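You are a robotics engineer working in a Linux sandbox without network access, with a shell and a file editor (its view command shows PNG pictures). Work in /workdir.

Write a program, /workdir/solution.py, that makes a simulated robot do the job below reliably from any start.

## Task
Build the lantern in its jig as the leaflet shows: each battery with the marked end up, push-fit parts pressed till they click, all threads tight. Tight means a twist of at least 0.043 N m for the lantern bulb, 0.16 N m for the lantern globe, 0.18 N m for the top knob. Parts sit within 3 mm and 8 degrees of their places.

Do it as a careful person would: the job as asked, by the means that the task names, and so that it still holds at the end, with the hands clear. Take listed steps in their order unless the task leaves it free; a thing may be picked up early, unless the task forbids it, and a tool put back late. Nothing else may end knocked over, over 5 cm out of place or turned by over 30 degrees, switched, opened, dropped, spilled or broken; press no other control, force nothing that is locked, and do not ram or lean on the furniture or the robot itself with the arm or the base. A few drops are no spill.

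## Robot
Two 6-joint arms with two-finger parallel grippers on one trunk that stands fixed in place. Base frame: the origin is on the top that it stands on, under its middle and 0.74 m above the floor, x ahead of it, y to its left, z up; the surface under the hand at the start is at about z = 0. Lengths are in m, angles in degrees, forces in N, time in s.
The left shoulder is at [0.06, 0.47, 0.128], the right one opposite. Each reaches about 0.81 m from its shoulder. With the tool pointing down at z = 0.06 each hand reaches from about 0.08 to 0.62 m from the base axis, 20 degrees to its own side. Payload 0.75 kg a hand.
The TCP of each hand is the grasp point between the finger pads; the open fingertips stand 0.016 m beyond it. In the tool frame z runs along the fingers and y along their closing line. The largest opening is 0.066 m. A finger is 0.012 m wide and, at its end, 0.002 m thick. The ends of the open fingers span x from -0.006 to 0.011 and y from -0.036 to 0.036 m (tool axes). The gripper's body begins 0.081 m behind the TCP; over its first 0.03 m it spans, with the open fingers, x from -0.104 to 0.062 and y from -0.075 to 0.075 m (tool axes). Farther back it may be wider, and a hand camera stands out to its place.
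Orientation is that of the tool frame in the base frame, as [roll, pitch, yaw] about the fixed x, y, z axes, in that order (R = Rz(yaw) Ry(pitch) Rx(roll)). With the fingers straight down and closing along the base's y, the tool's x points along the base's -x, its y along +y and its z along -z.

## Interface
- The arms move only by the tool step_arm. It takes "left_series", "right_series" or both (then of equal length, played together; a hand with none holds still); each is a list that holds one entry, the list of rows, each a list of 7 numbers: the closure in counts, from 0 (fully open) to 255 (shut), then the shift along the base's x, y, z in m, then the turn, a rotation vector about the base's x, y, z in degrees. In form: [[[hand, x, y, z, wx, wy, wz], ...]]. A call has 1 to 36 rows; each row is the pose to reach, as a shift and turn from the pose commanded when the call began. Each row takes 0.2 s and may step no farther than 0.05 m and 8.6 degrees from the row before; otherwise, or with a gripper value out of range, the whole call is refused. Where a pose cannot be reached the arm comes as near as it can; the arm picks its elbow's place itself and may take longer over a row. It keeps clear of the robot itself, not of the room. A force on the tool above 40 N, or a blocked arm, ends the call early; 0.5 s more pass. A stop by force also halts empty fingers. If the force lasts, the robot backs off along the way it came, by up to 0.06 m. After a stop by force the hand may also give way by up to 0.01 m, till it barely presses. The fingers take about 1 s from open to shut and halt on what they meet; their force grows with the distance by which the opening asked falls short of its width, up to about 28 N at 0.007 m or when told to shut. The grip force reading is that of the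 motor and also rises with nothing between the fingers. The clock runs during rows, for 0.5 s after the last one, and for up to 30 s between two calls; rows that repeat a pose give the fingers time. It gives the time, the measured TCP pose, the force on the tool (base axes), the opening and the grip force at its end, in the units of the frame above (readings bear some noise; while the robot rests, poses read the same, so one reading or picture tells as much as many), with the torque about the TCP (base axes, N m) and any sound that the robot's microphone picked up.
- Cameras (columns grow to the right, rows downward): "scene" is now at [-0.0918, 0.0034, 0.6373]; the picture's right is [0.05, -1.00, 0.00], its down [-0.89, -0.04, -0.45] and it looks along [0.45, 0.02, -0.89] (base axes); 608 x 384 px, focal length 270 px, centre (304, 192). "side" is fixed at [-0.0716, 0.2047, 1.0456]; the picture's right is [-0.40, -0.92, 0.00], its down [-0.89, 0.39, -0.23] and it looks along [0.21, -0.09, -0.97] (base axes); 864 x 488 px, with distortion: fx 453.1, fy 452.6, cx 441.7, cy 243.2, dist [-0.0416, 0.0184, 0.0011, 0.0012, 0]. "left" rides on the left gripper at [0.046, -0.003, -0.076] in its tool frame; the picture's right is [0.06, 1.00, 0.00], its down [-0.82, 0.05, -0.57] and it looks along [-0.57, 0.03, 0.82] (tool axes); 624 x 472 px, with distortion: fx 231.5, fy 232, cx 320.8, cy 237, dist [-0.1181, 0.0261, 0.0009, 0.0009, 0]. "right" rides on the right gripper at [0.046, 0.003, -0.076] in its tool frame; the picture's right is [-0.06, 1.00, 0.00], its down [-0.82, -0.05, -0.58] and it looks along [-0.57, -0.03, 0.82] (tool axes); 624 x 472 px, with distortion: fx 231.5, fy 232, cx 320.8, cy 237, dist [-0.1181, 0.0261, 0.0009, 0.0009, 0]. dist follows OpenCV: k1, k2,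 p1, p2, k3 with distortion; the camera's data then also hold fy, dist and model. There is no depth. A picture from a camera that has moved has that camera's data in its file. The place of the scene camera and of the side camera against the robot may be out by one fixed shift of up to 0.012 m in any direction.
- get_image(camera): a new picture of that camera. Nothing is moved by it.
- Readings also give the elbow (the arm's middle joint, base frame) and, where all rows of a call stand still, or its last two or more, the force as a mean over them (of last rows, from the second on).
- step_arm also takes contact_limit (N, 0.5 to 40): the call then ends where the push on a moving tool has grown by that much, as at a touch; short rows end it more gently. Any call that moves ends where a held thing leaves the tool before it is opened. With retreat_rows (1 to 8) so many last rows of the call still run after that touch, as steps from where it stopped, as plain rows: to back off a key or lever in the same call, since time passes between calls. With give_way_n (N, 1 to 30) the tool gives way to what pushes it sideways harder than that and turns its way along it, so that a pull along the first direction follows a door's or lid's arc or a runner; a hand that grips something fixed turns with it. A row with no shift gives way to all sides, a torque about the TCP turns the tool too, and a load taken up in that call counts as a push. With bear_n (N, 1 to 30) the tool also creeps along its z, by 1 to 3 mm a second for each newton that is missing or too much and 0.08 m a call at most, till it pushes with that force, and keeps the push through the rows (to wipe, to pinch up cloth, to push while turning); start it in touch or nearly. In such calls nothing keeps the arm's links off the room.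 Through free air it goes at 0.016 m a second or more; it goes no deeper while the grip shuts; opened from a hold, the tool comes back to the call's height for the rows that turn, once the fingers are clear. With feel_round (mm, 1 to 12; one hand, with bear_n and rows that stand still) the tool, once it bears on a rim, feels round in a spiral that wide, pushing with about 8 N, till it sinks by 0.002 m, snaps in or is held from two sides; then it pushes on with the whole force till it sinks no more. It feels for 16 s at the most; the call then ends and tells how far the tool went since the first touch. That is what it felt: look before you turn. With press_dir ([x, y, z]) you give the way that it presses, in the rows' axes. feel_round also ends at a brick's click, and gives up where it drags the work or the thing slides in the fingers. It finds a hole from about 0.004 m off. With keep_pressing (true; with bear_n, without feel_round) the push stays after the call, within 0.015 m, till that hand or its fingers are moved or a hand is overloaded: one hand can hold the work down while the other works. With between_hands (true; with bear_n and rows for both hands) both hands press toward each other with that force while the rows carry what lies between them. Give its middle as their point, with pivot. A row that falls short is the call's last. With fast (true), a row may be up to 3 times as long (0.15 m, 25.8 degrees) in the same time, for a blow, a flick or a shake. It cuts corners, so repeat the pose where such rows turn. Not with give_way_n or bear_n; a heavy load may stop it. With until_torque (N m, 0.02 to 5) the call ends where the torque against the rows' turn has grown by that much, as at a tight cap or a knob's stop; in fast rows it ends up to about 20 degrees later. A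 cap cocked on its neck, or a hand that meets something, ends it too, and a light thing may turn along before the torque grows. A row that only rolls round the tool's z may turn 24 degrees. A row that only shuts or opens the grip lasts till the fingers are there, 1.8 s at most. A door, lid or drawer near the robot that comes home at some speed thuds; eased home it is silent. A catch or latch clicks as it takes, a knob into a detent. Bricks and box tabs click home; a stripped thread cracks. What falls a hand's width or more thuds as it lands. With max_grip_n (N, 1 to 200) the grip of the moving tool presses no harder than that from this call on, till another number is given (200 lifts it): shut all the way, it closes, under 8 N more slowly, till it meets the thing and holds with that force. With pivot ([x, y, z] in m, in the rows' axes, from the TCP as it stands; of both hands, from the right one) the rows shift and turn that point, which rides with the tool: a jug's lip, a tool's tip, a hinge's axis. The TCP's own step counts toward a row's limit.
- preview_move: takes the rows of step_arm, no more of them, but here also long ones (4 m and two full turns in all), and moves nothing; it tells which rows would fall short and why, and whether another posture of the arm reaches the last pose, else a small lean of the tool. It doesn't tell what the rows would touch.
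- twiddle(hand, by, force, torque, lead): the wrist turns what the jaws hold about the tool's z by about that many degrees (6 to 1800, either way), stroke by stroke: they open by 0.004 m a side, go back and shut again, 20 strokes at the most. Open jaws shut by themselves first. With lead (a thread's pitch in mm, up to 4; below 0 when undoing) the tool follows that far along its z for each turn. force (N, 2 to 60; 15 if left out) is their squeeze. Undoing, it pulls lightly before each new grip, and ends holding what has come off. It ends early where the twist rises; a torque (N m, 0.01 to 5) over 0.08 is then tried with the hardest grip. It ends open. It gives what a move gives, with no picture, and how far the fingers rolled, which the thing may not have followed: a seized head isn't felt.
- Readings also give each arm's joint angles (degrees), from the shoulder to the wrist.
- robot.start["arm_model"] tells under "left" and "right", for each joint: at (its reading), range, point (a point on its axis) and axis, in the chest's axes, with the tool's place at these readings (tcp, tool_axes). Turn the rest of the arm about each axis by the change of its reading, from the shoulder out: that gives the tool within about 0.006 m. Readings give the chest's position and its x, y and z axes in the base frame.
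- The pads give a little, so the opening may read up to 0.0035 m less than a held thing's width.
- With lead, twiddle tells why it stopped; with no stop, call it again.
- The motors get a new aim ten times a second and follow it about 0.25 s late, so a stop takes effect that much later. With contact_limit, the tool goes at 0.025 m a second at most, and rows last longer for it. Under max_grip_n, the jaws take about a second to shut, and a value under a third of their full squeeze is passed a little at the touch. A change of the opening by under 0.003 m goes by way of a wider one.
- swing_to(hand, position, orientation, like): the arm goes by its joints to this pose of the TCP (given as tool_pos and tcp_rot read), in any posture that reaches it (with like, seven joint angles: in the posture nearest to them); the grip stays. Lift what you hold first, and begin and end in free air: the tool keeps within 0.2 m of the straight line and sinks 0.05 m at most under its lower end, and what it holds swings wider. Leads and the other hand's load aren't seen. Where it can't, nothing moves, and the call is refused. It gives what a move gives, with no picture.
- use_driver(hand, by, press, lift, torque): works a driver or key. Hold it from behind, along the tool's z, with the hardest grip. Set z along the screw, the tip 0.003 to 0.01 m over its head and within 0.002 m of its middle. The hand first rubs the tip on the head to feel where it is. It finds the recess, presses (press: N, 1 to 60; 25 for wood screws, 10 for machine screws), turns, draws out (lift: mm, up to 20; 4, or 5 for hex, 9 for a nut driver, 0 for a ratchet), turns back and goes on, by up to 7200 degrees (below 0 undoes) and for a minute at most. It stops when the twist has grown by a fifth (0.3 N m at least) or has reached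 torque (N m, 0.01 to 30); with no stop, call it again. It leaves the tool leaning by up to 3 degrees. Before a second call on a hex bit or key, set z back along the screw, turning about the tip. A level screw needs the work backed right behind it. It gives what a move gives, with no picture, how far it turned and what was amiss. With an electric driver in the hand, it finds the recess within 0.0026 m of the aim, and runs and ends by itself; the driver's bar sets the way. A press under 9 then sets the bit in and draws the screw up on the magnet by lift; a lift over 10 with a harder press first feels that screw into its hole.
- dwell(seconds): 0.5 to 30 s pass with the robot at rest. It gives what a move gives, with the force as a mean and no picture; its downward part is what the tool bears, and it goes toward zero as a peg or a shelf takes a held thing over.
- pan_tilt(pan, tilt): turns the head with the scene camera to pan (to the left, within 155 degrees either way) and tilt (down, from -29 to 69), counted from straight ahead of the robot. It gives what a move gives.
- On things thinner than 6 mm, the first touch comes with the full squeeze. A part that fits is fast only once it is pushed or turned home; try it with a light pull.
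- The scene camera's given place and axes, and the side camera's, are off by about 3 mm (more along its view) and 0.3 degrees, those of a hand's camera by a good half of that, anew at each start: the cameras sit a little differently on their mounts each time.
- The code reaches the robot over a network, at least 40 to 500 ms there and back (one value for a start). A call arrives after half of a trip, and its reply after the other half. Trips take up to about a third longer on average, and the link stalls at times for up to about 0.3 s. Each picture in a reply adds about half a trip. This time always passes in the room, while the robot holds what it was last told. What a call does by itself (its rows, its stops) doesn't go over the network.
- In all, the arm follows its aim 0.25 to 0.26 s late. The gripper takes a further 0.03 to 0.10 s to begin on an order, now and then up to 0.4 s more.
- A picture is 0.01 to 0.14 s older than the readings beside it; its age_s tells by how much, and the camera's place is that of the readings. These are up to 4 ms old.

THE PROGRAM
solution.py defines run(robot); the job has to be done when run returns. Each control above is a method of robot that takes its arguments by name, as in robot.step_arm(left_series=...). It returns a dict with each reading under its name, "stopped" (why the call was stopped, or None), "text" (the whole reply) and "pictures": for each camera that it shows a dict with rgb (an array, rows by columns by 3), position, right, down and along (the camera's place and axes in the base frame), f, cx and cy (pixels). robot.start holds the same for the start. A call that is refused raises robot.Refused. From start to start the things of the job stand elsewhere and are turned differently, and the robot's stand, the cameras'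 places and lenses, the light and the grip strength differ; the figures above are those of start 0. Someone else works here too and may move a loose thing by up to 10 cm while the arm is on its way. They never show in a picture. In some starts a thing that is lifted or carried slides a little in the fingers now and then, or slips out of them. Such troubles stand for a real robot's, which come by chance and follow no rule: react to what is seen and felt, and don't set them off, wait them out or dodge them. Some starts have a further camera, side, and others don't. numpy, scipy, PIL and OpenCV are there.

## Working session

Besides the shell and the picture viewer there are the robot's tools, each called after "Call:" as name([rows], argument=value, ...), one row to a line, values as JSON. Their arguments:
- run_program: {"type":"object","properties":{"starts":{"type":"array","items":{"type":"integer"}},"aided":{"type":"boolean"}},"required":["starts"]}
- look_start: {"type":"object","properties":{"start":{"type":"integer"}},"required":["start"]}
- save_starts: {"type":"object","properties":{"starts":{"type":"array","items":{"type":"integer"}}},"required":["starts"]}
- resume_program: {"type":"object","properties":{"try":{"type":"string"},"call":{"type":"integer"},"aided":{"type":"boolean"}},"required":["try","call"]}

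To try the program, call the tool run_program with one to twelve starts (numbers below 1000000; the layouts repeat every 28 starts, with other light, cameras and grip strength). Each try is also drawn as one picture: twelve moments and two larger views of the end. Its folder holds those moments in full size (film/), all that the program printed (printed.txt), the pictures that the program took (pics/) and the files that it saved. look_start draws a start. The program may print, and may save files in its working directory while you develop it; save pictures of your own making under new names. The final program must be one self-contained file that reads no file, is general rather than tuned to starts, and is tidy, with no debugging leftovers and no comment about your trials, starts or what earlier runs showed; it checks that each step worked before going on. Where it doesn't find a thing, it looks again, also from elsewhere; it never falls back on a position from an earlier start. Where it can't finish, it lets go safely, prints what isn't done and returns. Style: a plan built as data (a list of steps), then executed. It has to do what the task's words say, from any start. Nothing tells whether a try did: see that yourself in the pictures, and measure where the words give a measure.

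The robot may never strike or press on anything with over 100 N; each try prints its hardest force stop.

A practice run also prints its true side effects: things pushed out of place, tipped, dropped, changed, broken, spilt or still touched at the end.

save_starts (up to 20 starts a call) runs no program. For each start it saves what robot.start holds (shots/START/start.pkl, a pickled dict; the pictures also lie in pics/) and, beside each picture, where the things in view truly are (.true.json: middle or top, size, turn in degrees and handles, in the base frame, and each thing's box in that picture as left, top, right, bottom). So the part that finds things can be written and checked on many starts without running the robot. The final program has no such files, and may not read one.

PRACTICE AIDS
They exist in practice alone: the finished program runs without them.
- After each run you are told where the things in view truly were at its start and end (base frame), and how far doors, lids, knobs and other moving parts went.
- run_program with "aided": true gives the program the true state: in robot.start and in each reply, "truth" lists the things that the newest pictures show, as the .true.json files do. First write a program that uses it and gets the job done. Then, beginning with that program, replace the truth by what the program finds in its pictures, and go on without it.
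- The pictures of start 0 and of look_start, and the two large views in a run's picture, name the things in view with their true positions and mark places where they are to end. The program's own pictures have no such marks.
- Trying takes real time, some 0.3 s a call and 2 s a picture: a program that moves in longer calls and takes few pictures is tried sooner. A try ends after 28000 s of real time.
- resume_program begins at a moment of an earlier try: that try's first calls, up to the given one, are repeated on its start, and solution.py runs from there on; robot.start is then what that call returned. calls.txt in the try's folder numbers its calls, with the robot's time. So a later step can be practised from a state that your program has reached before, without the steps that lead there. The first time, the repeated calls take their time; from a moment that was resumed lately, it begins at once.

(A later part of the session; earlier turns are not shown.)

```bash
cd /workdir; cat src/g_room.py src/h_cell.py
```

```text
# ---------------------------------------------------------------- keeping clear

FINGER = np.array([(x, side * radius, z, radius) for side in (-1, 1) for z, radius, xs in (
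    (13.5, 2.5, (-2, 3, 8)), (8, 3, (-2, 3, 8)), (1, 4.5, (-2, 3, 8)), (-8, 6.5, (-2, 8)), (-19, 9, (-2, 9)),
    (-33, 12, (-2, 11)), (-50, 16, (0, 14)), (-70, 20, (0, 14))) for x in xs]) * MM
PALM = np.array([(46, 0, -80, 16)] + [(x, y, -96, 16) for x in np.linspace(-89, 47, 8) for y in np.linspace(-60, 60, 7)]
                + [(x, y, -135, 36) for x in (-75, -25, 25) for y in (-42, 0, 42)]) * MM
FINGER_BALLS, HAND_BALLS = len(FINGER), len(FINGER) + len(PALM)
# The robot's own guard keeps the fingers this much farther from the arm's foot than the rest of the hand.
GUARD = 20 * MM * (np.arange(HAND_BALLS) < FINGER_BALLS)


def hand_balls(width):
    """Balls (x, y, z, radius; tool frame) that cover the fingers, the gripper's body and its camera."""
    return np.vstack([FINGER + np.sign(FINGER) * (0, width / 2, 0, 0), PALM])


def arm_balls(link, postures, hand):
    """Centres (postures by balls by 3) and radii of balls that cover the hand and the arm's links."""
    elbow, wrist, tool, _ = link.chain(postures)
    on_hand = np.einsum('nij,mj->nmi', tool[:, :3, :3], hand[:, :3]) + tool[:, None, :3, 3]
    fore = wrist[:, None] + (elbow - wrist)[:, None] * np.linspace(0, 1, 9)[:, None]
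    upper = elbow[:, None] + (link.shoulder - elbow)[:, None] * np.linspace(0.15, 0.6, 4)[:, None]
    radii = np.r_[hand[:, 3], np.linspace(0.04, 0.055, 9), np.full(4, 0.05)]
    return np.concatenate([on_hand, fore, upper], axis=1), radii


def distance_to(body, points):
    """Signed distances of points from a body's prisms, holes left aside."""
    local = apply(inverse(body.where), points)
    best = np.full(local.shape[:-1], np.inf)
    for solid in body.solids:
        if solid.z1 - solid.z0 < 1 * MM:
            continue
        off = local[..., :2] - solid.outline.at
        if solid.outline.round:
            across = np.linalg.norm(off, axis=-1) - solid.outline.size
        else:
            off = np.abs(off) - solid.outline.size
            across = np.linalg.norm(np.maximum(off, 0), axis=-1) + np.minimum(off.max(axis=-1), 0)
        along = np.maximum(solid.z0 - local[..., 2], local[..., 2] - solid.z1)
        outside = np.hypot(np.maximum(across, 0), np.maximum(along, 0))
        best = np.minimum(best, outside + np.minimum(np.maximum(across, along), 0))
    return best


def top_of(body):
    """The height of a body's highest point, at most."""
    lean = np.hypot(*body.where[2, :2])
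    return max(apply(body.where, (*solid.outline.at, z))[2] + lean * np.linalg.norm(solid.outline.size)
               for solid in body.solids for z in (solid.z0, solid.z1))


def load_balls(body):
    """Balls that cover a body, in the frame in which it is placed."""
    balls = []
    for solid in body.solids:
        half = np.r_[np.ones(2) * solid.outline.size, (solid.z1 - solid.z0) / 2]
        radius = np.clip(half.min(), 6 * MM, 17 * MM)
        spans = [np.linspace(-1, 1, int(np.ceil(h / radius * 1.2)) if h > radius else 1) * max(h - radius, 0) for h in half]
        grid = np.stack(np.meshgrid(*spans), -1).reshape(-1, 3) + np.r_[solid.outline.at, (solid.z0 + solid.z1) / 2]
        balls.append(np.c_[apply(body.where, grid), np.full(len(grid), radius)])
    return np.vstack(balls)


def clearance(centres, radii, bodies):
    """For each posture, the least gap between its balls and some bodies, up to 0.04 m."""
    least = np.full(len(centres), 0.04)
    for body in bodies:
        middle, size = body.ball
        posture, ball = np.nonzero(np.linalg.norm(centres - middle, axis=-1) - radii < size + least[:, None])
        if len(ball):
            np.minimum.at(least, posture, distance_to(body, centres[posture, ball]) - radii[ball])
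    return least

# ---------------------------------------------------------------- the robot at its table

class Thing(Body):
    """A part or a fixture, with what is known of its place."""

    def __init__(self, kind, where):
        super().__init__(list(SHAPES[kind]), where)
        self.kind, self.fitted, self.failures = kind, False, Counter()


class Cell:
    """Both arms, the cameras and the things on the table; unsure holds the spaces in which anything may stand."""

    def __init__(self, robot):
        self.robot = robot
        self.left, self.right = Arm(robot, 'left'), Arm(robot, 'right')
        self.arms = [self.left, self.right]
        self.things, self.unsure = [], []
        self.fixtures = [Body([rod(52, 0, 75, 'black'), rod(30, 0, 500, 'black'),
                               rod(40, 250, 700, 'black', at=(-60, 0))], pose())]
        self.fixtures += [Body([rod(108, 0, 25, 'black'), rod(85, 0, 72, 'black'), rod(58, 0, 160, 'black')],
                               upright(*arm.link.shoulder[:2])) for arm in self.arms]

    def other(self, arm):
        return self.right if arm is self.left else self.left

    def all(self, kind):
        return [t for t in self.things if t.kind == kind]

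    def obstacles(self, *but):
        """The fixtures, and the things that no hand holds."""
        return self.fixtures + [t for t in self.things if t not in (*but, self.left.held, self.right.held)]

    def lantern(self):
        """The base and what has been fitted to it."""
        return self.all('base') + [t for t in self.things if t.fitted]

    def balls(self, arm, postures, width=None, load=True):
        hand = hand_balls(arm.width if width is None else width)
        if arm.held and load:
            hand = np.vstack([hand, load_balls(Body(arm.held.solids, arm.in_hand))])
        postures = np.atleast_2d(postures)
        return arm_balls(arm.link, postures + arm.offsets(postures[-1], arm.error), hand)

    def room(self, arm, postures, width=None, spare=(), grasping=False):
        """The gap that the arm leaves to anything in each of these postures.

        When grasping, the load, the other arm and the gap between fingers and table don't count,
        and all but the fingers have to keep farther off.
        """
        centres, radii = self.balls(arm, postures, width, not grasping)
        wary = radii + 8 * MM * grasping * (np.arange(len(radii)) >= FINGER_BALLS)
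        least = clearance(centres, wary, self.unsure + self.obstacles(*spare))
        least = np.minimum(least, (centres[..., 2] - radii)[:, FINGER_BALLS * grasping:].min(axis=1))
        least = np.minimum(least, clearance(centres[:, :HAND_BALLS], radii[:HAND_BALLS] + GUARD + arm.wariness, [arm.foot]))
        if not grasping:
            others, sizes = self.balls(self.other(arm), self.other(arm).q)
            apart = np.linalg.norm(centres[:, None, ::8] - others[0, ::8, None], axis=-1).min(axis=(1, 2))
            for i in np.flatnonzero(apart < 0.25):
                least[i] = min(least[i], (cdist(centres[i], others[0]) - radii[:, None] - sizes).min())
        return least

    def waypoints(self, arm, goal):
        """Postures above the arm and above its goal, and drawn-in ones between the two."""
        found = [arm.posture(shifted(arm.tool_at(q), Z * up), q) for q in (arm.q, goal) for up in (0.03, 0.07, 0.12, 0.2)]
        wrists = ((0.5, 0.32), (0.44, 0.39), (0.4, 0.26), (0.34, 0.42), (0.28, 0.34), (0.54, 0.25))
        for share, (radius, height), aside in product((0, 0.5, 1), wrists, (0, -25, 25)):
            q = arm.q + share * (goal - arm.q)
            wrist = arm.link.shoulder + about(Z, aside) @ spin(2, arm.link.sense * q[0]) @ (radius, 0, height)
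            rot = about(Z, aside) @ arm.link.tool(q)[:3, :3]
            for rot in [rot] + [swing(rot[:, 2], -Z) @ rot] * bool(rot[2, 2] > -0.9):
                found.append(arm.posture(pose(wrist + HAND * rot[:, 2], rot), q))
        return [q for q in found if q is not None]

    def way(self, arm, goal, wanted=0.025):
        """A short series of postures that leads to the goal with room to spare."""
        nodes = np.array([arm.q, goal] + self.waypoints(arm, goal))
        ends, end_rooms = arm.link.tool(nodes[:2])[:, :3, 3], self.room(arm, nodes[:2])

        def shortfall(postures):
            eased = np.minimum(0.9 * end_rooms, end_rooms - MM) + 0.2 * cdist(arm.link.tool(postures)[:, :3, 3], ends)
            return np.maximum(np.minimum(eased.min(axis=1), wanted) - self.room(arm, postures), 0)

        nodes = nodes[shortfall(nodes) < 5 * MM]
        effort = nodes * (1, 1, 1, 0.3, 0.5, 0.2)
        costs, checked = cdist(effort, effort) + 0.1, set()
        while True:
            total, before = shortest_path(costs, indices=0, return_predecessors=True)
            if not np.isfinite(total[1]):
                raise Trouble(f'the {arm.name} arm finds no free way')
            path = [1]
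            while path[0]:
                path.insert(0, before[path[0]])
            unchecked = set(zip(path, path[1:])) - checked
            if not unchecked:
                return list(nodes[path[1:]])
            for a, b in unchecked:
                count = int((np.abs(nodes[b] - nodes[a]) / (0.03, 0.03, 0.03, 0.08, 0.06, 0.15)).max()) + 3
                short = shortfall(np.linspace(nodes[a], nodes[b], count)).max() / MM
                costs[a, b] += np.inf if short > 15 else (short / 5) ** 2
            checked |= unchecked

    def travel(self, arm, goal):
        """Takes the arm to a posture on a way that keeps clear of everything."""
        if goal is None:
            raise Trouble(f'the {arm.name} arm cannot reach there')
        arm.follow(self.way(arm, goal))

    def reach_any(self, arm, tools):
        """Travels to the first of these tool poses that has room; tells whether there was one."""
        for tool in tools:
            goal = arm.posture(tool, margin=0.05)
            if goal is not None and self.room(arm, [goal])[0] > 0.03:
                self.travel(arm, goal)
                return True
        return False

    def rise(self, arm, space):
        """Takes an arm up out of a space."""
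        for q in [arm.q] + self.waypoints(arm, arm.q):
            if clearance(*self.balls(arm, q), [space])[0] > 0.01:
                if q is arm.q:
                    return
                if self.room(arm, [q])[0] > 0.01:
                    return self.travel(arm, q)

    def park(self, arm):
        """Takes an arm out of the way, to its own side."""
        outward = 10 * np.sign(arm.link.shoulder[1])
        at = arm.link.shoulder * (1, 1, 0) + about(Z, outward) @ (0.3, 0, 0.26)
        goal = arm.posture(pose(at, tool_down(outward)))
        if np.abs(goal - arm.q).max() > 0.15:
            self.travel(arm, goal)

    def picture(self, camera, arms):
        """A new picture, in which these arms may be in the way."""
        view = View(self.robot.get_image(camera=camera)['pictures'][camera])
        for arm in arms:
            centres, radii = self.balls(arm, arm.q)
            view.robot_balls += zip(centres[0], radii + 5 * MM)
        return view

    def look(self, arm):
        """A new picture from a hand's camera, placed by the arm's calibration."""
        view = self.picture(arm.name, [self.other(arm)])
        exact = arm.link.joints(view.where @ inverse(arm.mount), arm.q)
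        arm.q = view.q = arm.q if exact is None else exact
        view.arm, view.where, view.doubt = arm, arm.camera_at(arm.q), spread(0.5, 0.2)
        view.hands, view.last_row = [Body(finger_shape(arm.width), arm.tool)], 0.55 * view.size[1]
        return view


class Calibration:
    """Finds the arms' errors and the base's place from pictures of the base taken in many postures."""

    def __init__(self, cell, base):
        self.cell, self.base, self.first_guess, self.records = cell, base, base.where, []
        arm = np.r_[np.radians([1, 1, 1, 3, 3, 3, 0.15]), np.full(3, 1.5 * MM), np.radians([0.2] * 3)]
        self.scale = np.r_[arm, arm, 15 * MM, 15 * MM, 0.7 * MM, np.radians([0.05, 0.05, 3])]
        self.expected = np.r_[cell.left.error, cell.right.error, np.zeros(6)]
        self.state, self.cov = self.expected.copy(), np.diag(self.scale ** 2)

    def predict(self, arm, q, state):
        """The base's pose in a hand camera's frame."""
        error = state[:13] if arm is self.cell.left else state[13:26]
        return inverse(arm.camera_at(q, error)) @ nudged(self.first_guess, state[26:])

    def slopes(self, arm, q):
        here = self.predict(arm, q, self.state)
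        out = np.zeros((6, len(self.state)))
        for i in np.r_[np.arange(13) + 13 * (arm is self.cell.right), 26:32]:
            out[:, i] = gap(here, self.predict(arm, q, self.state + 1e-6 * np.eye(len(self.state))[i])) / 1e-6
        return here, out

    def add(self, view):
        """Takes in one picture; tells whether the base was recognised in it."""
        _, slopes = self.slopes(view.arm, view.q)
        prior = slopes @ self.cov @ slopes.T + spread(0.3, 0.15)
        unsure = np.sqrt(np.trace(prior[:3, :3])) * view.focal[0] / np.linalg.norm(view.eye - self.base.where[:3, 3])
        start = swung_to_match(view, self.base, min(8 + 3 * unsure, 60))
        fit = Fit(self.base, [view.exact()], prior, start=start, reaches=(9, 6, 4, 2.5, 2))
        if fit.count < 60 or fit.agreement < 0.55:
            return False
        lhs, rhs = fit.sightings[0].equations(fit.where)
        damping = np.linalg.inv(np.eye(6) + lhs @ spread(0.2, 0.08))
        self.records.append((view.arm, view.q, inverse(view.where) @ fit.where, damping @ lhs, damping @ rhs))
        self.solve()
        return True

    def solve(self):
        for _ in range(2):
            lhs, rhs = np.diag(self.scale ** -2), (self.state - self.expected) / self.scale ** 2
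            self.misfits = []
            for arm, q, seen, h, g in self.records:
                here, slopes = self.slopes(arm, q)
                miss = gap(seen, here)
                self.misfits.append(np.sqrt(miss @ h @ miss / 6))
                weight = 1 if seen is self.records[-1][2] and not _ else 1 / (1 + (self.misfits[-1] / 4) ** 2)
                lhs += weight * slopes.T @ h @ slopes
                rhs += weight * slopes.T @ (h @ miss + g)
            self.cov = np.linalg.inv(lhs)
            self.state -= self.cov @ rhs
        self.cell.left.error, self.cell.right.error = self.state[:13].copy(), self.state[13:26].copy()
        self.base.where = nudged(self.first_guess, self.state[26:])
```

```bash
cd /workdir; cat src/i_find.py src/i_scout.py
```

```text
# ---------------------------------------------------------------- finding things on the table

PITCH = 3 * MM
TABLE = np.stack(np.meshgrid(np.arange(-0.11, 0.68, PITCH), np.arange(-0.4, 0.62, PITCH), indexing='ij'), -1)
GROUND = np.dstack([TABLE, np.zeros(TABLE.shape[:2])])
IN_REACH = (TABLE[..., 0] > -0.04) & (TABLE[..., 0] < 0.64) & (TABLE[..., 1] < 0.58)
LEVELS = np.array([1, 10, 20, 32, 46, 60, 74, 88]) * MM
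# A colour, how far its tint and its brightness may stray, and its traits: dark, pale, yellow, red, blue, green.
HUES = (('table', 0.03, 0.3, (0, 0, 0, 0, 0, 0)), ('white', 0.055, 0.35, (0, 1, 0, 0, 0, 0)),
        ('slate', 0.07, 0.25, (0.8, 0.2, 0, 0, 0, 0)), ('black', 0.09, 0.35, (1, 0, 0, 0, 0, 0)),
        ('yellow', 0.17, 0.5, (0, 0, 1, 0, 0, 0)), ('cream', 0.09, 0.25, (0, 0.5, 0.7, 0, 0, 0)),
        ('red', 0.25, 0.4, (0, 0, 0, 1.3, 0, 0)), ('orange', 0.2, 0.4, (0, 0, 0, 1.3, 0, 0)),
        ('blue', 0.2, 0.4, (0, 0, 0, 0, 1, 0)), ('green', 0.1, 0.3, (0.2, 0, 0, 0, 0, 1)))


def tones_of(rgb):
    """Two tints and the brightness, on a logarithmic scale."""
    return np.log(np.float32(rgb) + 20) @ np.float32([[1, 0, 0.33], [-1, -1, 0.33], [0, 1, 0.33]])


def traits_of(tones):
    odds = []
    for name, tint, brightness, _ in HUES:
        off = (tones - tones_of(PALETTE[COLOUR_ID[name]])) / np.float32([tint, tint, brightness])
        odds.append((1 + np.einsum('...i,...i', off, off) / 8) ** -5.5 / (tint * brightness))
    odds = np.stack(odds, -1)
    return odds @ np.float32([hue[3] for hue in HUES]) / odds.sum(axis=-1, keepdims=True)


LOOKS = traits_of(tones_of(PALETTE))
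LOOKS[-3:] = (0.2, 0.6, 0, 0, 0, 0), (0.1, 0.15, 0, 0, 0, 0), (0.6, 0.2, 0, 0, 0, 0)


def uncovered(view, bodies):
    """For every fourth pixel, whether it looks at the table past the robot and past these bodies."""
    pixels, rays = view.lattice(4)
    covered = (rays[:, 2] > -0.35) | (pixels[:, 1] > view.last_row)
    covered[~covered] = np.isfinite(nearest_hit(view.hands + bodies, view.eye, rays[~covered])[0])
    for centre, radius in view.robot_balls:
        covered |= meet_ball(view.eye, rays, centre, radius)
    return cv2.dilate(np.uint8(covered).reshape(pixels[-1, ::-1] // 4 + 1), np.ones((3, 3))) == 0


def trait_picture(view, known):
    """The traits of every pixel, once the table's local colour has been evened out."""
    if view.traits is None:
        tones, usable = tones_of(view.smooth), uncovered(view, known)
        small, usable = tones[::4, ::4], usable | (usable.sum() < 300)
        table = np.median(small[usable & (small[..., 2] >= np.percentile(small[usable][:, 2], 35))], axis=0)
        for leeway in (0.07, 0.04, 0.03):
            weight = usable * np.exp(-0.5 * (((small - table) / (leeway, leeway, 0.2)) ** 2).sum(axis=-1))
            sums = cv2.GaussianBlur(np.dstack([(small - table) * weight[..., None], weight]), (0, 0), 11)
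            table = table + sums[..., :3] / (sums[..., 3:] + 0.003)
        table = cv2.resize(np.float32(table), tuple(map(int, view.size)))
        view.traits = traits_of(tones - table + tones_of(PALETTE[COLOUR_ID['table']]))
    return view.traits


def likeness(body, views, others):
    """How well the colours where a body would show match it (0 to 1), and the number of pixels compared."""
    seen, expected = [np.zeros((0, 6))], [np.zeros((0, 6))]
    for view in views:
        pixels, rays = view.lattice(2)
        depth, colour = nearest_hit([body], view.eye, rays)
        shown = np.flatnonzero(np.isfinite(depth) & (pixels[:, 1] < view.last_row))
        shown = shown[nearest_hit(view.hands + others, view.eye, rays[shown])[0] > depth[shown]]
        seen.append(trait_picture(view, others)[pixels[shown, 1], pixels[shown, 0]])
        expected.append(LOOKS[colour[shown]])
    seen, expected = np.vstack(seen), np.vstack(expected)
    energy = (expected ** 2).sum() + 1e-6
    return (seen * expected).sum() / np.sqrt(energy * ((seen ** 2).sum() + 0.05 * energy)), 4 * len(seen)


class Chart:
    """The traits seen at several levels over the table, pooled from some views; known bodies are left out."""

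    def __init__(self, views, known):
        self.known = known
        self.sums = np.zeros((len(LEVELS),) + TABLE.shape[:2] + (6,), np.float32)
        self.weights = np.full((len(LEVELS),) + TABLE.shape[:2], 0.01, np.float32)
        for view in views:
            self.add(view)

    def add(self, view):
        usable = np.float32(uncovered(view, self.known))
        halves = [np.ascontiguousarray(half) for half in np.split(trait_picture(view, self.known), 2, axis=-1)]
        ground = apply(inverse(view.where), GROUND[::2, ::2])
        for i, level in enumerate(LEVELS):
            local = ground + level * view.where[2, :3]
            sharpness = (view.eye[2] - level) ** 2 / np.maximum((local ** 2).sum(axis=-1), 0.04) ** 2 / 10
            coarse = np.float32(np.dstack([view.image_of(local), sharpness * (local[..., 2] > 0.05)]))
            fine = cv2.warpAffine(coarse, 2 * np.eye(2, 3), TABLE.shape[1::-1], borderMode=cv2.BORDER_REPLICATE)
            pixels = np.ascontiguousarray(fine[..., :2])
            weight = cv2.remap(usable, pixels / 4, None, cv2.INTER_NEAREST) * fine[..., 2]
            self.sums[i] += weight[..., None] * np.dstack([cv2.remap(half, pixels, None, cv2.INTER_LINEAR) for half in halves])
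            self.weights[i] += weight

    @staticmethod
    def patterns(body):
        """For a few levels, the traits expected at the cells round a body, and last the mask of those cells."""
        middle, size = body.ball
        half = int((np.linalg.norm(middle[:2]) + size) / PITCH) + 4
        cells = np.moveaxis(np.mgrid[-half:half + 1, -half:half + 1], 0, -1).reshape(-1, 2) * PITCH
        eyes = [about(Z, 60 * i) @ about(Y, 25 * (i < 6)) @ Z * 0.35 for i in range(7)]
        highest, patterns = np.abs(LEVELS - top_of(body)).argmin(), {}
        for i in {0, highest // 2, highest}:
            points = np.c_[cells, np.full(len(cells), LEVELS[i])]
            close = distance_to(body, points) < 10 * MM
            expected = np.mean([LOOKS[nearest_hit([body], eye, unit(points[close] - eye))[1]] for eye in eyes], axis=0)
            pattern = np.zeros((len(cells), 7), np.float32)
            pattern[close] = np.c_[expected, np.ones(close.sum())]
            patterns[i] = pattern.T.reshape(7, 2 * half + 1, -1)
        return patterns

    def matches(self, body, yaws, count):
        """The best places for a body that rests at the origin, each as (score, shift and turn)."""
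        patterns, scores = self.patterns(body), []
        energy = sum((pattern[:6] ** 2).sum() for pattern in patterns.values())
        traits = {i: np.moveaxis(self.sums[i] / self.weights[i][..., None], -1, 0).copy() for i in patterns}
        for yaw in yaws:
            sums = np.zeros((7,) + TABLE.shape[:2], np.float32)
            for i, pattern in patterns.items():
                side = pattern.shape[1]
                spun = cv2.getRotationMatrix2D((side // 2, side // 2), yaw, 1)
                for total, seen, expected in zip(sums, [*traits[i], (traits[i] ** 2).sum(axis=0)], pattern):
                    if expected.max() > 0.05:
                        expected = cv2.warpAffine(expected, spun, (side, side))
                        total += cv2.filter2D(seen, -1, expected, borderType=cv2.BORDER_CONSTANT)
            scores.append(sums[:6].sum(axis=0) / np.sqrt(energy * (sums[6] + 0.05 * energy)))
        scores, found = np.array(scores) * IN_REACH, []
        for _ in range(count):
            k, row, column = np.unravel_index(scores.argmax(), scores.shape)
            found.append((scores[k, row, column], upright(*TABLE[row, column], yaws[k])))
            alike = np.abs(wrap(np.array(yaws) - yaws[k])) < 60
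            scores[alike[:, None, None] & (np.linalg.norm(TABLE - TABLE[row, column], axis=-1) < 0.013)] = -1
        return found


# Things are sought in rounds, so that those already found cannot pass for others.
ROUNDS = (('cover', 'hood', 'disc', 'rack', 'stand'), ('leaflet',), ('globe', 'battery', 'gasket', 'washer', 'knob'),
          ('button', 'bulb', 'tube', 'cone', 'bar', 'handle'))
NEARLY_SYMMETRIC = {'cover': 90, 'hood': 90, 'rack': 180}
# Tool poses to calibrate in: the place from the base's foot; yaw from the arm's heading, lean and roll.
CALIBRATION = {
    'left': [(-0.05, -0.05, 0.19, 0, 0, 0), (0, 0.2, 0.24, -45, 45, 25), (-0.1, 0.05, 0.19, 45, 45, 0),
             (0.1, 0.2, 0.24, 0, 25, -25), (-0.1, 0, 0.19, 90, 45, 0), (-0.2, 0.15, 0.24, 0, 45, 25),
             (0, 0.1, 0.19, 0, 45, 0), (-0.1, 0.2, 0.24, 0, 45, -25)],
    'right': [(-0.05, -0.1, 0.24, 0, 25, 25), (-0.1, -0.1, 0.19, -45, 45, 0), (0.05, -0.25, 0.24, 45, 45, 0),
              (-0.05, -0.2, 0.24, 45, 45, -25), (0, -0.15, 0.24, -90, -25, 25), (-0.05, -0.05, 0.19, 0, 45, 0),
              (0.05, -0.25, 0.24, 0, 45, 25), (-0.15, -0.2, 0.24, 45, 25, -25)]}
ANY_PART = Body([slab((340, 650), 0, 125, 'table', at=(300, 0))], pose())


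def with_contents(thing):
    return [thing] + [Thing(part, thing.where @ at) for part, at in CONTENTS.get(thing.kind, [])]


def best_views(body, views, others):
    """The few views that show most of a body."""
    def nearness(view):
        local = apply(inverse(view.where), body.ball[0])
        pixel = view.image_of(local)
        return (local[2] > 0.03 and view.inside(pixel, 10) and pixel[1] < view.last_row) / np.linalg.norm(local)

    near = [view for view in sorted(views, key=nearness, reverse=True)[:7] if nearness(view)]
    return sorted(near, key=lambda view: -nearness(view) * len(Edges(view, body, others)) ** 2)[:3]


class Scout:
    """Finds the things and keeps track of where they are."""

    def __init__(self, cell):
        self.cell, self.missing, self.looks, self.visited, self.hints = cell, [], 0, [], []

    def begin(self, kinds):
        """Finds the base, calibrates both arms on it, and maps these kinds of things."""
        cell = self.cell
        cell.unsure = [ANY_PART, self.backdrop(0.49)]
        base = self.find_base()
        cell.things.append(base)
        cell.unsure = [ANY_PART, self.backdrop(base.where[0, 3] + 0.2)]
        views = self.calibrate(base)
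        next_bench = [slab((270, 250), 0, 60, 'table', at=(380, -690)), slab((60, 220), 0, 280, 'white', at=(590, -760))]
        cell.fixtures.append(Body(next_bench, pose(Y * base.where[1, 3])))
        views += self.look_around(Chart(views, cell.obstacles()), 12)
        self.missing = [Thing(kind, base.where) for kind in kinds]
        self.search(list(self.missing), views, rounds=6)
        if not cell.all('leaflet'):
            cell.fixtures.append(cell.unsure[1])
        cell.unsure = []

    @staticmethod
    def backdrop(x):
        return Body([slab((20, 700), 0, 300, 'white')], pose((x, -0.1, 0), about(Y, 20)))

    def find_base(self):
        for pan, tilt in ((None, None), (10, 60), (30, 50), (-15, 50)):
            if pan is not None:
                for arm in self.cell.arms:
                    self.cell.park(arm)
                self.cell.robot.pan_tilt(pan=pan, tilt=tilt)
            view = self.cell.picture('scene', self.cell.arms)
            for _, spot in Chart([view], self.cell.fixtures[1:]).matches(Thing('base', pose()), range(-40, 41, 10), 3):
                fit = Fit(Thing('base', spot), [view], spread((8, 8, 6), (0.5, 0.5, 6)), reaches=(5, 4, 2.5, 2))
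                if fit.count > 100 and fit.agreement > 0.75:
                    foot = view.eye + (fit.where[:3, 3] - view.eye) * view.eye[2] / (view.eye - fit.where[:3, 3])[2]
                    return Thing('base', upright(*foot[:2], heading(fit.where[:3, 0])))
        raise Trouble('the base is nowhere to be seen')

    def calibrate(self, base):
        cell, calibration, views = self.cell, Calibration(self.cell, base), []
        for arm in cell.arms:
            cell.park(cell.other(arm))
            outward, taken = unit((base.where[:3, 3] - arm.link.shoulder) * (1, 1, 0)), 0
            for *offset, yaw, lean, roll in CALIBRATION[arm.name]:
                rot = tool_down(heading(outward) + yaw, lean, roll)
                tools = [pose(base.where[:3, 3] + offset - back * outward + up * Z, rot)
                         for back in (0, 0.04, 0.08, 0.12, 0.16) for up in (0, 0.02, 0.04, 0.07)]
                if cell.reach_any(arm, tools):
                    views.append(cell.look(arm))
                    taken += calibration.add(views[-1])
            if taken < 3:
                raise Trouble(f"the {arm.name} hand's camera does not recognise the base")
        for view in views:
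            view.where = view.arm.camera_at(view.q)
        return views

    def look_at(self, point):
        """A view of a point of the table, from another side each time; None if no arm gets there."""
        cell = self.cell
        self.visited.append(point)
        for arm in sorted(cell.arms, key=lambda arm: np.linalg.norm(point - arm.link.shoulder)):
            tools, outward = [], heading(point - arm.link.shoulder)
            for aside, lean, height in product(np.roll((0, 50, -50, 100, -100), -(self.looks % 3)), (0, 15, 30, 45), (0.27, 0.33)):
                eye = point + about(Z, outward + aside) @ (-height * np.tan(np.radians(lean + 13)), 0, height)
                rot = tool_down(outward + aside, lean)
                tools.append(pose(eye - rot @ arm.mount[:3, 3], rot))
            if any(arm.posture(tool, margin=0.05) is not None for tool in tools):
                cell.park(cell.other(arm))
                if cell.reach_any(arm, tools):
                    return cell.look(arm)
        return None

    def look_around(self, chart, count, near=None, radius=0.1):
        """New views of the places that the chart knows least, above all round a point."""
        reach = np.min([np.linalg.norm(TABLE - arm.link.shoulder[:2], axis=-1) for arm in self.cell.arms], axis=0)
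        wanted = np.float32((reach < 0.68) & IN_REACH)
        for body in chart.known:
            for height in np.arange(0, top_of(body), 0.07):
                wanted *= distance_to(body, GROUND + height * Z) > 0.015
        if near is not None:
            wanted *= np.exp(-0.5 * (np.linalg.norm(TABLE - near[:2], axis=-1) / radius) ** 2)
        views = []
        for _ in range(count):
            blind = cv2.GaussianBlur(wanted / (1 + (chart.weights[0] / 0.8) ** 2), (0, 0), 0.04 / PITCH) * (wanted > 0)
            for point in self.visited:
                blind[np.linalg.norm(GROUND - point, axis=-1) < 0.07] *= 0.1
            if near is None and views and blind.max() < 0.3:
                break
            view = self.look_at(GROUND[np.unravel_index(blind.argmax(), blind.shape)])
            if view:
                views.append(view)
                chart.add(view)
        return views

    def look_closer(self, count):
        """New views of the places that were most like something missing."""
        views = []
        for _, point in sorted(self.hints, key=lambda hint: -hint[0]):
            if len(views) < count and all(np.linalg.norm(point - seen) > 0.04 for seen in self.visited):
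                views += filter(None, [self.look_at(point)])
        return views

    def examine(self, kind, where, views):
        """How clearly the views show a thing near a pose (0 to 1), and its pose."""
        known = self.cell.obstacles()
        chosen = best_views(group(with_contents(Thing(kind, where))), views, known)
        for _ in range(2):
            body = group(with_contents(Thing(kind, where)))
            fit = Fit(body, chosen, level_spread(where, (5, 5, 0.4), (0.3, 0.3, 5)), known, reaches=(9, 6, 4, 2.5, 2))
            twins = [fit.where @ pose(rot=about(Z, angle)) for angle in range(0, 360, NEARLY_SYMMETRIC.get(kind, 360))]
            if fit.agreement < 0.2:
                break
            where = max(twins, key=lambda twin: likeness(Body(body.solids, twin), chosen, known))
            if fit.agreement > 0.8 and where is twins[0]:
                break
        return fit.agreement * min(fit.count / 25, 1), where

    def best_pose(self, kind, chart, views, upright_only):
        """The pose at which the views show a thing of this kind most clearly, or None."""
        known, spots, tried = self.cell.obstacles(), [], []
        for rest, period in rests_of(kind)[:1 if upright_only else None]:
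            yaws = range(-6, 7, 3) if kind == 'leaflet' else range(0, NEARLY_SYMMETRIC.get(kind, period) or 1, 10)
            spots += [(score, spot @ rest) for score, spot in chart.matches(Thing(kind, rest), yaws, 16) if score > 0.45]
        best, found = 0, None
        for score, where in sorted(spots, key=lambda spot: -spot[0]):
            middle = Thing(kind, where).ball[0]
            if score + 0.9 > best and all(distance_to(other, middle) > 0 for other in known):
                clarity, where = self.examine(kind, where, views)
                tried.append((score + clarity, middle * (1, 1, 0)))
                if clarity > 0.55 and score + clarity > best:
                    best, found = score + clarity, where
        self.hints += tried * (found is None)
        return found

    def search(self, things, views, rounds, near=None):
        """Puts missing things back on the map, with more views while any of them is not found."""
        cell = self.cell
        for attempt in range(rounds):
            self.hints = []
            for kinds in ROUNDS:
                wanted = [thing for thing in things if thing.kind in kinds and thing in self.missing]
                chart = Chart(views, cell.obstacles()) if wanted else None
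                for thing in wanted:
                    where = self.best_pose(thing.kind, chart, views, upright_only=near is None and not attempt)
                    if where is not None:
                        thing.where = where
                        self.missing.remove(thing)
                        cell.things += with_contents(thing)
            if attempt == rounds - 1 or not any(thing in self.missing for thing in things):
                return
            self.looks += 1
            views = views + self.look_closer(1 + attempt // 2)
            views += self.look_around(Chart(views, cell.obstacles()), 2 + attempt // 2, near, 0.07 * (1 + attempt))

    def find_again(self, things, near, views=(), rounds=6):
        """Takes things off the map and looks for them, first round a point."""
        cell = self.cell
        for arm in cell.arms:
            cell.rise(arm, ANY_PART)
        for thing in things:
            if thing in cell.things:
                cell.things.remove(thing)
                self.missing.append(thing)
        cell.unsure, self.visited = [ANY_PART], []
        try:
            views = list(views) + self.look_around(Chart(views, cell.obstacles()), 2, near, 0.06)
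            self.search(things, views, rounds, near)
        finally:
            cell.unsure = []

    def sighted(self, thing, views, where):
        """The pose close to where at which the views show a thing, or None."""
        others, body = self.cell.obstacles(thing), Body(thing.solids, where)
        lean = 2 if where[2, 2] > 0.9 and where[2, 3] > 3 * MM else 0.3
        for reach in (0, 25):
            start = swung_to_match(views[0], body, reach, others) if reach else None
            prior = level_spread(where, (3 + reach / 3, 3 + reach / 3, 0.4), (lean, lean, 3 + reach / 3))
            fit = Fit(body, views, prior, others, start, (9, 6, 4, 2.5, 2))
            needed = 0.5 if likeness(Body(thing.solids, fit.where), views, others)[0] > 0.25 else 0.7
            if fit.count >= 12 and fit.agreement > needed + reach / 250:
                return fit.where
        return None

    def displaced(self, view):
        """The loose parts that a view should show, but doesn't."""
        gone = []
        for thing in self.cell.obstacles():
            if isinstance(thing, Thing) and thing.kind in PARTS and not thing.fitted:
                others = self.cell.obstacles(thing)
                match, pixels = likeness(thing, [view], others)
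                if pixels > 300 and match < 0.35:
                    gone += [thing] * bool(Fit(thing, [view], level_spread(thing.where, 1.5, 1), others).agreement < 0.4)
        return gone

    def check(self, thing, view):
        """Measures a loose thing's place; it and its neighbours are sought if they have moved. Tells if all was well."""
        where = self.sighted(thing, [view], thing.where)
        if where is not None:
            thing.where = where
        gone = [other for other in self.displaced(view) if other is not thing] + [thing] * (where is None)
        if gone:
            self.find_again(gone, gone[-1].where[:3, 3], [view])
        return not gone

    def track_lantern(self, view):
        """Follows the lantern as it shifts in its jig; returns the base's pose as this view has it."""
        members = self.cell.lantern()
        base = members[0]
        fit = Fit(group(members), [view], spread((0.6, 0.6, 0.1), (0.05, 0.05, 0.4)), self.cell.obstacles(*members))
        if fit.count < 40 or fit.agreement < 0.4:
            return base.where
        move = fit.where @ inverse(base.where)
        for member in members:
            member.where = move @ member.where
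        return fit.seen_at[0]
```

```bash
cd /workdir; cat src/j_route.py src/k_leg.py
```

```text
# ---------------------------------------------------------------- choosing hands, holds and stops

LEANS = (0, 15, 30, 45, 52, 60, -15, -38, -45)
PAD = np.array([3, 0, 10]) * MM
TIP_CORNERS = np.array([(x, y, 16.3) for x in (-3.5, 10) for y in (-1, 1)]) * MM

Hold = namedtuple('Hold', 'in_hand lean cost')
Grasp = namedtuple('Grasp', 'arm number hold source target last cost')


def opening_for(kind, play):
    return min((PARTS[kind].width + 2 * play) * MM, FULL_OPENING)


def holds_of(kind):
    """The ways to hold a part: from either end, straight or leaning about the fingers' closing line."""
    part, holds = PARTS[kind], []
    ends = [(pose(), part.tips)] + [(pose(Z * part.top * MM, OVER), part.under)] * bool(part.under)
    for (end, tips), yaw, lean in product(ends, part.yaws, LEANS):
        rot, (cos, sin) = tool_down(yaw, lean), np.abs(about(Z, lean)[:2, 0])
        pad = PAD * (lean != 0 or kind not in THREADS, 1, 1)
        tool = pose(Z * (tips + 6 * cos + 6.5 * sin) * MM - rot @ pad, rot)
        holds.append(Hold(inverse(end @ tool), lean, abs(lean) / 60 + 0.1 * (lean < 0)))
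        short = 6.3 * sin + 7 * cos + 1.2 - (part.lying or np.inf)
        if short > 0 and not -30 < lean < 50:
            tool = shifted(tool, -X * np.sign(lean) * short * MM)
            holds.append(Hold(inverse(end @ tool), lean, holds[-1].cost + 0.3))
    return holds


class Place:
    """A pose in which a part can rest.

    entry: how far above it (mm) the part begins to slide in; clear: how far above it the part is free;
    leans: those allowed there; cost: of stopping there on the way.
    """

    def __init__(self, where, entry=0.0, clear=0.0, leans=LEANS, cost=0.0):
        self.where, self.entry, self.clear, self.leans, self.cost = where, entry, max(entry, clear), leans, cost

    def posed(self, where):
        return Place(where, self.entry, self.clear)


class Router:
    """Finds the cheapest series of grasps that takes a thing to a place, if need be by way of stops."""

    def __init__(self, cell, thing):
        self.cell, self.thing, self.part = cell, thing, PARTS[thing.kind]
        self.holds = holds_of(thing.kind)

    def access(self, arm, place, hold, opening):
        """The risk of this hold at this place, and the equivalent pose of the part for which it is least."""
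        heights = np.array([0, 5, 15, 35, max(60, place.clear + 25)])
        choices = []
        for angle in range(0, 360, self.part.period or 15):
            where = place.where @ pose(rot=about(Z, angle))
            tool = where @ inverse(hold.in_hand)
            if tool[2, 2] > -0.45 or abs(tool[2, 1]) > 0.3:
                continue
            if apply(tool, TIP_CORNERS * (1, opening / MM / 2, 1))[:, 2].min() < 0.8 * MM:
                continue
            low, high = (arm.posture(shifted(tool, Z * h * MM), margin=0.06) for h in heights[[0, -1]])
            if low is not None and high is not None:
                strain = 0.03 * low[5] ** 2 + 0.1 * low[3] ** 2 + 0.4 * (low[4] < 0.4) + 0.4 * (high[2] < 0.6)
                choices.append((strain, angle, where, tool))
        best = np.inf, None
        for strain, _, where, tool in sorted(choices):
            risk = strain
            for height in heights:
                if risk >= best[0]:
                    break
                q = arm.posture(shifted(tool, Z * height * MM))
                room = -1 if q is None else self.cell.room(arm, [q], opening, [self.thing], grasping=True)[0] / MM
                risk += np.inf if room < 0.3 else 1.5 * max(0, 1 - room / min(7 + height / 4, 17)) ** 2
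            if risk < best[0]:
                best = risk, where
        return best

    def table(self, place, play=6):
        """Cost and pose for every arm and hold that works at a place."""
        found = {}
        for arm, (number, hold) in product(self.cell.arms, enumerate(self.holds)):
            if hold.lean in place.leans:
                risk, where = self.access(arm, place, hold, opening_for(self.thing.kind, play))
                if where is not None:
                    found[arm, number] = risk + (hold.cost + self.thing.failures[arm, number] + 1) / 2, where
        return found

    def free_spots(self):
        """The roomiest spots of the table: between the arms, and before the left one."""
        grid = np.mgrid[0.1:0.44:0.01, -0.16:0.4:0.01].reshape(2, -1).T
        bodies = self.cell.obstacles(self.thing)
        room = np.min([distance_to(body, np.c_[grid, np.full(len(grid), z)]) - z / 4
                       for body in bodies for z in (0.002, 0.08)], axis=0) - self.thing.ball[1]
        far = np.array([np.linalg.norm(grid - arm.link.shoulder[:2], axis=1) for arm in self.cell.arms])
        spots = []
        for reach in (far.max(axis=0), far.max(axis=0), far.max(axis=0) - 0.04, far.max(axis=0) - 0.08, far[0], far[0]):
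            score = np.minimum(room, 0.04) - np.maximum(reach - 0.54, 0) - 0.02 * reach
            for spot in spots:
                score[np.linalg.norm(grid - spot, axis=1) < 0.04] = -1
            if room[score.argmax()] > 0.006:
                spots.append(grid[score.argmax()])
        return spots

    def stops(self):
        kind, part, stops = self.thing.kind, self.part, []
        for spot in self.free_spots():
            if kind != 'bar':
                stops.append(Place(upright(*spot), cost=1.5 * (kind in ('bulb', 'handle'))))
            if kind == 'handle':
                stops += [Place(upright(*spot, yaw), cost=1.5) for yaw in (45, 90, 135)]
            if kind == 'battery':
                stops.append(Place(pose((*spot, part.top * MM), OVER)))
            if part.lying:
                lying = pose((-part.top / 2 * MM, 0, part.lying * MM), ON_SIDE)
                stops += [Place(upright(*spot, yaw) @ lying, cost=0.5) for yaw in range(0, 360, 45)]
        for rack in self.cell.all('rack'):
            for x, y in {'bar': BAR_HOLES, 'bulb': [BULB_HOLE]}.get(kind, []):
                where = rack.where @ pose((x * MM, y * MM, 6 * MM))
                if all(np.linalg.norm((t.where - where)[:2, 3]) > 0.015 for t in self.cell.things if t is not rack):
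                    stops.append(Place(where, 14))
        return stops

    def source(self, goal):
        where = self.thing.where
        if np.linalg.norm((where - goal.where)[:2, 3]) < 0.01:
            return Place(where, clear=max(goal.clear - (where - goal.where)[2, 3] / MM, 0))
        return Place(where, 14 * (where[2, 2] > 0.9 and where[2, 3] > 3 * MM))

    def first_grasp(self, goal):
        """The grasp with which the best route begins, or None."""
        source = self.source(goal)
        places, tables = [source, goal], [self.table(source), self.table(goal, 2.5)]
        if not all(tables):
            return None

        def leg(a, b):
            return min([(tables[a][key][0] + tables[b][key][0] + places[b].cost, order, key)
                        for order, key in enumerate(tables[a]) if key in tables[b]], default=(np.inf, 0, None))

        if leg(0, 1)[0] > 1.2 + sum(min(cost for cost, _ in table.values()) for table in tables):
            places += self.stops()
            tables += [self.table(place) for place in places[2:]]
        costs = np.array([[leg(a, b)[0] for b in range(len(places))] for a in range(len(places))])
        to_go = shortest_path(costs.T, indices=1)
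        then = 1 + int(np.argmin((costs[0] + to_go)[1:]))
        cost, _, key = leg(0, then)
        if not np.isfinite(cost + to_go[then]):
            return None
        ends = [places[i].posed(tables[i][key][1]) for i in (0, then)]
        return Grasp(*key, self.holds[key[1]], *ends, then == 1, cost + to_go[then])


# ---------------------------------------------------------------- carrying a part

class Leg:
    """One hand takes a thing from one place to the next. Heights are in mm above that place."""

    def __init__(self, scout, thing, grasp):
        self.scout, self.cell, self.thing, self.grasp = scout, scout.cell, thing, grasp
        self.arm, self.part = grasp.arm, PARTS[thing.kind]
        self.place, self.goal, self.anchor = grasp.target, grasp.target.where, None

    def above(self, tool, bodies):
        """By how much a tool pose has to be raised for the fingertips to pass over some bodies."""
        return max(map(top_of, bodies)) - apply(tool, TIP_CORNERS * (1, FULL_OPENING / MM / 2, 1))[:, 2].min()

    def hover(self):
        """Brings the open hand over the thing and measures its place; tells whether it is still where it was."""
        arm, thing = self.arm, self.thing
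        thing.where = expected = self.grasp.source.where
        tool = expected @ inverse(self.grasp.hold.in_hand)
        arm.aim_fingers(opening_for(thing.kind, 6))
        self.cell.travel(arm, arm.posture(shifted(tool, Z * (self.above(tool, [thing]) + 22 * MM))))
        return self.scout.check(thing, self.cell.look(arm)) and np.linalg.norm((thing.where - expected)[:3, 3]) < 6 * MM

    def pick(self):
        arm, thing, hold = self.arm, self.thing, self.grasp.hold.in_hand
        tool = thing.where @ inverse(hold)
        rise = self.above(tool, [thing])
        arm.settle(shifted(tool, Z * (rise + 5 * MM)), across=1 * MM, height=3 * MM)
        if rise > 18 * MM:
            arm.straight(shifted(tool, Z * 4 * MM))
        arm.settle(tool, across=1 * MM, height=0.8 * MM)
        arm.grip(0, max_grip_n=200)
        if not arm.holds(thing.kind):
            raise Trouble(f'the fingers closed to {arm.width / MM:.0f} mm on the {thing.kind}')
        self.anchor = inverse(arm.tool) @ thing.where
        self.anchor[1, 3] -= apply(self.anchor, Z * apply(inverse(hold), PAD)[2])[1]
        arm.held, arm.in_hand = thing, self.anchor
        arm.straight(shifted(arm.tool, Z * max(35, self.grasp.source.clear + 12) * MM))
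        self.measure_hold()

    def check_grip(self):
        if not self.arm.holds(self.thing.kind):
            raise Trouble(f'the {self.thing.kind} is no longer between the fingers')

    def measure_hold(self):
        """Finds how the thing lies in the hand, also if it has slid there; returns the view."""
        self.check_grip()
        arm, view = self.arm, self.cell.look(self.arm)
        body, others = Body(self.thing.solids, arm.tool @ self.anchor), self.cell.obstacles()
        firm, loose = (carried(cov, inverse(pose(PAD)) @ self.anchor)
                       for cov in (spread((1.5, 1, 1), 1.5), spread((6, 1, 6), (2, 10, 2))))
        fit = Fit(body, [view.exact()], firm, others)
        if fit.agreement < 0.85:
            starts = body.where, swung_to_match(view, body, 35, others)
            slid = max((Fit(body, [view.exact()], loose, others, start, (14, 9, 6, 4, 2.5, 2)) for start in starts),
                       key=lambda fit: fit.support)
            if slid.support > 1.2 * fit.support and slid.agreement > 0.5:
                fit, self.anchor = slid, inverse(arm.tool) @ slid.where
        if fit.count > 15 and fit.agreement < 0.25:
            raise Trouble(f'the {self.thing.kind} does not lie in the hand as it should')
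        arm.in_hand = inverse(arm.tool) @ fit.where
        return view

    @property
    def foot(self):
        """The point of the part's axis that arrives first."""
        return Z * self.part.top * MM * (1 - np.round(self.goal[2, 2])) / 2

    def tool_for(self, height):
        now = self.arm.in_hand
        if self.part.period:
            return shifted(self.goal, Z * height * MM) @ inverse(now)
        rot = self.goal[:3, :3] @ self.grasp.hold.in_hand[:3, :3].T
        rot = swing(rot @ now[:3, 2], self.goal[:3, 2]) @ rot
        return pose(self.goal[:3, 3] + Z * height * MM - rot @ now[:3, 3], rot)

    def height(self):
        return (apply(self.arm.tool @ self.arm.in_hand, self.foot) - apply(self.goal, self.foot))[2] / MM

    def settle(self, level, **tolerances):
        self.check_grip()
        return self.arm.settle(self.tool_for(level), apply(self.arm.in_hand, self.foot), **tolerances)

    def carry(self):
        """Brings the thing to just above where it begins to slide in."""
        place = self.place
        self.cell.travel(self.arm, self.arm.posture(self.tool_for(place.clear + 18)))
        if place.clear > place.entry + 15:
            self.measure_hold()
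        if place.entry:
            self.settle(place.clear + 8, across=1.5 * MM, height=3 * MM)
        if place.clear > place.entry + 5:
            self.arm.straight(self.tool_for(place.entry + 8))

    def align(self, on_lantern):
        """Measures the thing against its place, in one picture, and sets it right over it."""
        base = self.cell.all('base')[0]
        seat = inverse(base.where) @ self.goal
        view = self.measure_hold()
        if on_lantern:
            view.hands.append(Body(self.thing.solids, self.arm.tool @ self.arm.in_hand))
            self.goal = self.scout.track_lantern(view) @ seat
        lowest = self.arm.posture(self.tool_for(0), self.arm.q)
        if lowest is None or self.cell.room(self.arm, [lowest], spare=[self.thing], grasping=True)[0] < -1.5 * MM:
            raise Trouble(f'the {self.thing.kind} cannot be set down as it lies in the hand')
        self.settle(self.place.entry + 2.5, across=(0.7 if self.place.entry else 2) * MM)

    def lower(self, end=0.0, snaps=False):
        """Lowers the thing till it rests at that height or snaps in; tells whether it did."""
        arm = self.arm
        arm.heard.discard('snap')
        aim = height = self.height()
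        while not ('snap' in arm.heard if snaps else height < end + 1.5 and aim < end - 1):
            lag = height - aim
            if lag > (7.5 if snaps else 6) or np.linalg.norm(arm.force) > 27:
                return height < end + 2
            stride = 15 if height < self.place.entry - 2 and lag < 2.5 else 5 if lag < 1.5 else 2.5
            aim = max(aim - stride, min(aim - 2.5, end + 2))
            arm.straight(self.tool_for(aim), free=False)
            height = self.height()
        return True

    def release(self, bodies):
        """Opens the fingers and lifts them clear of the thing and of these bodies."""
        arm, thing = self.arm, self.thing
        arm.held = None
        arm.grip(opening_for(thing.kind, 2.5 if self.place.entry else 5))
        arm.straight(shifted(arm.tool, Z * (self.above(arm.tool, [thing] + bodies) + 15 * MM)), free=False)

    def set_down(self):
        """Leaves the thing at a place on the table or in a holder."""
        self.carry()
        self.align(on_lantern=False)
        if not self.lower() and self.height() > max(self.place.entry - 4, 8):
            raise Trouble(f'the {self.thing.kind} meets something on its way down')
        self.thing.where = self.goal
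        self.release([])
        self.scout.check(self.thing, self.cell.look(self.arm))

    def insert(self, end, snaps):
        """Takes the thing into its seat; where it sticks, it is lifted, measured anew and at last felt in."""
        self.carry()
        for attempt in range(4):
            self.align(on_lantern=True)
            if attempt > 1:
                self.arm.bear(8, feel_round=3)
            if self.lower(end, snaps):
                return
            self.arm.straight(self.tool_for(self.place.entry + 8))
        raise Trouble(f'the {self.thing.kind} does not go in')

    def put_back(self):
        self.arm.straight(shifted(self.arm.tool, Z * np.clip(self.place.clear + 12 - self.height(), 5, 100) * MM))
        self.place, self.goal = self.grasp.source, self.grasp.source.where
        self.set_down()
```

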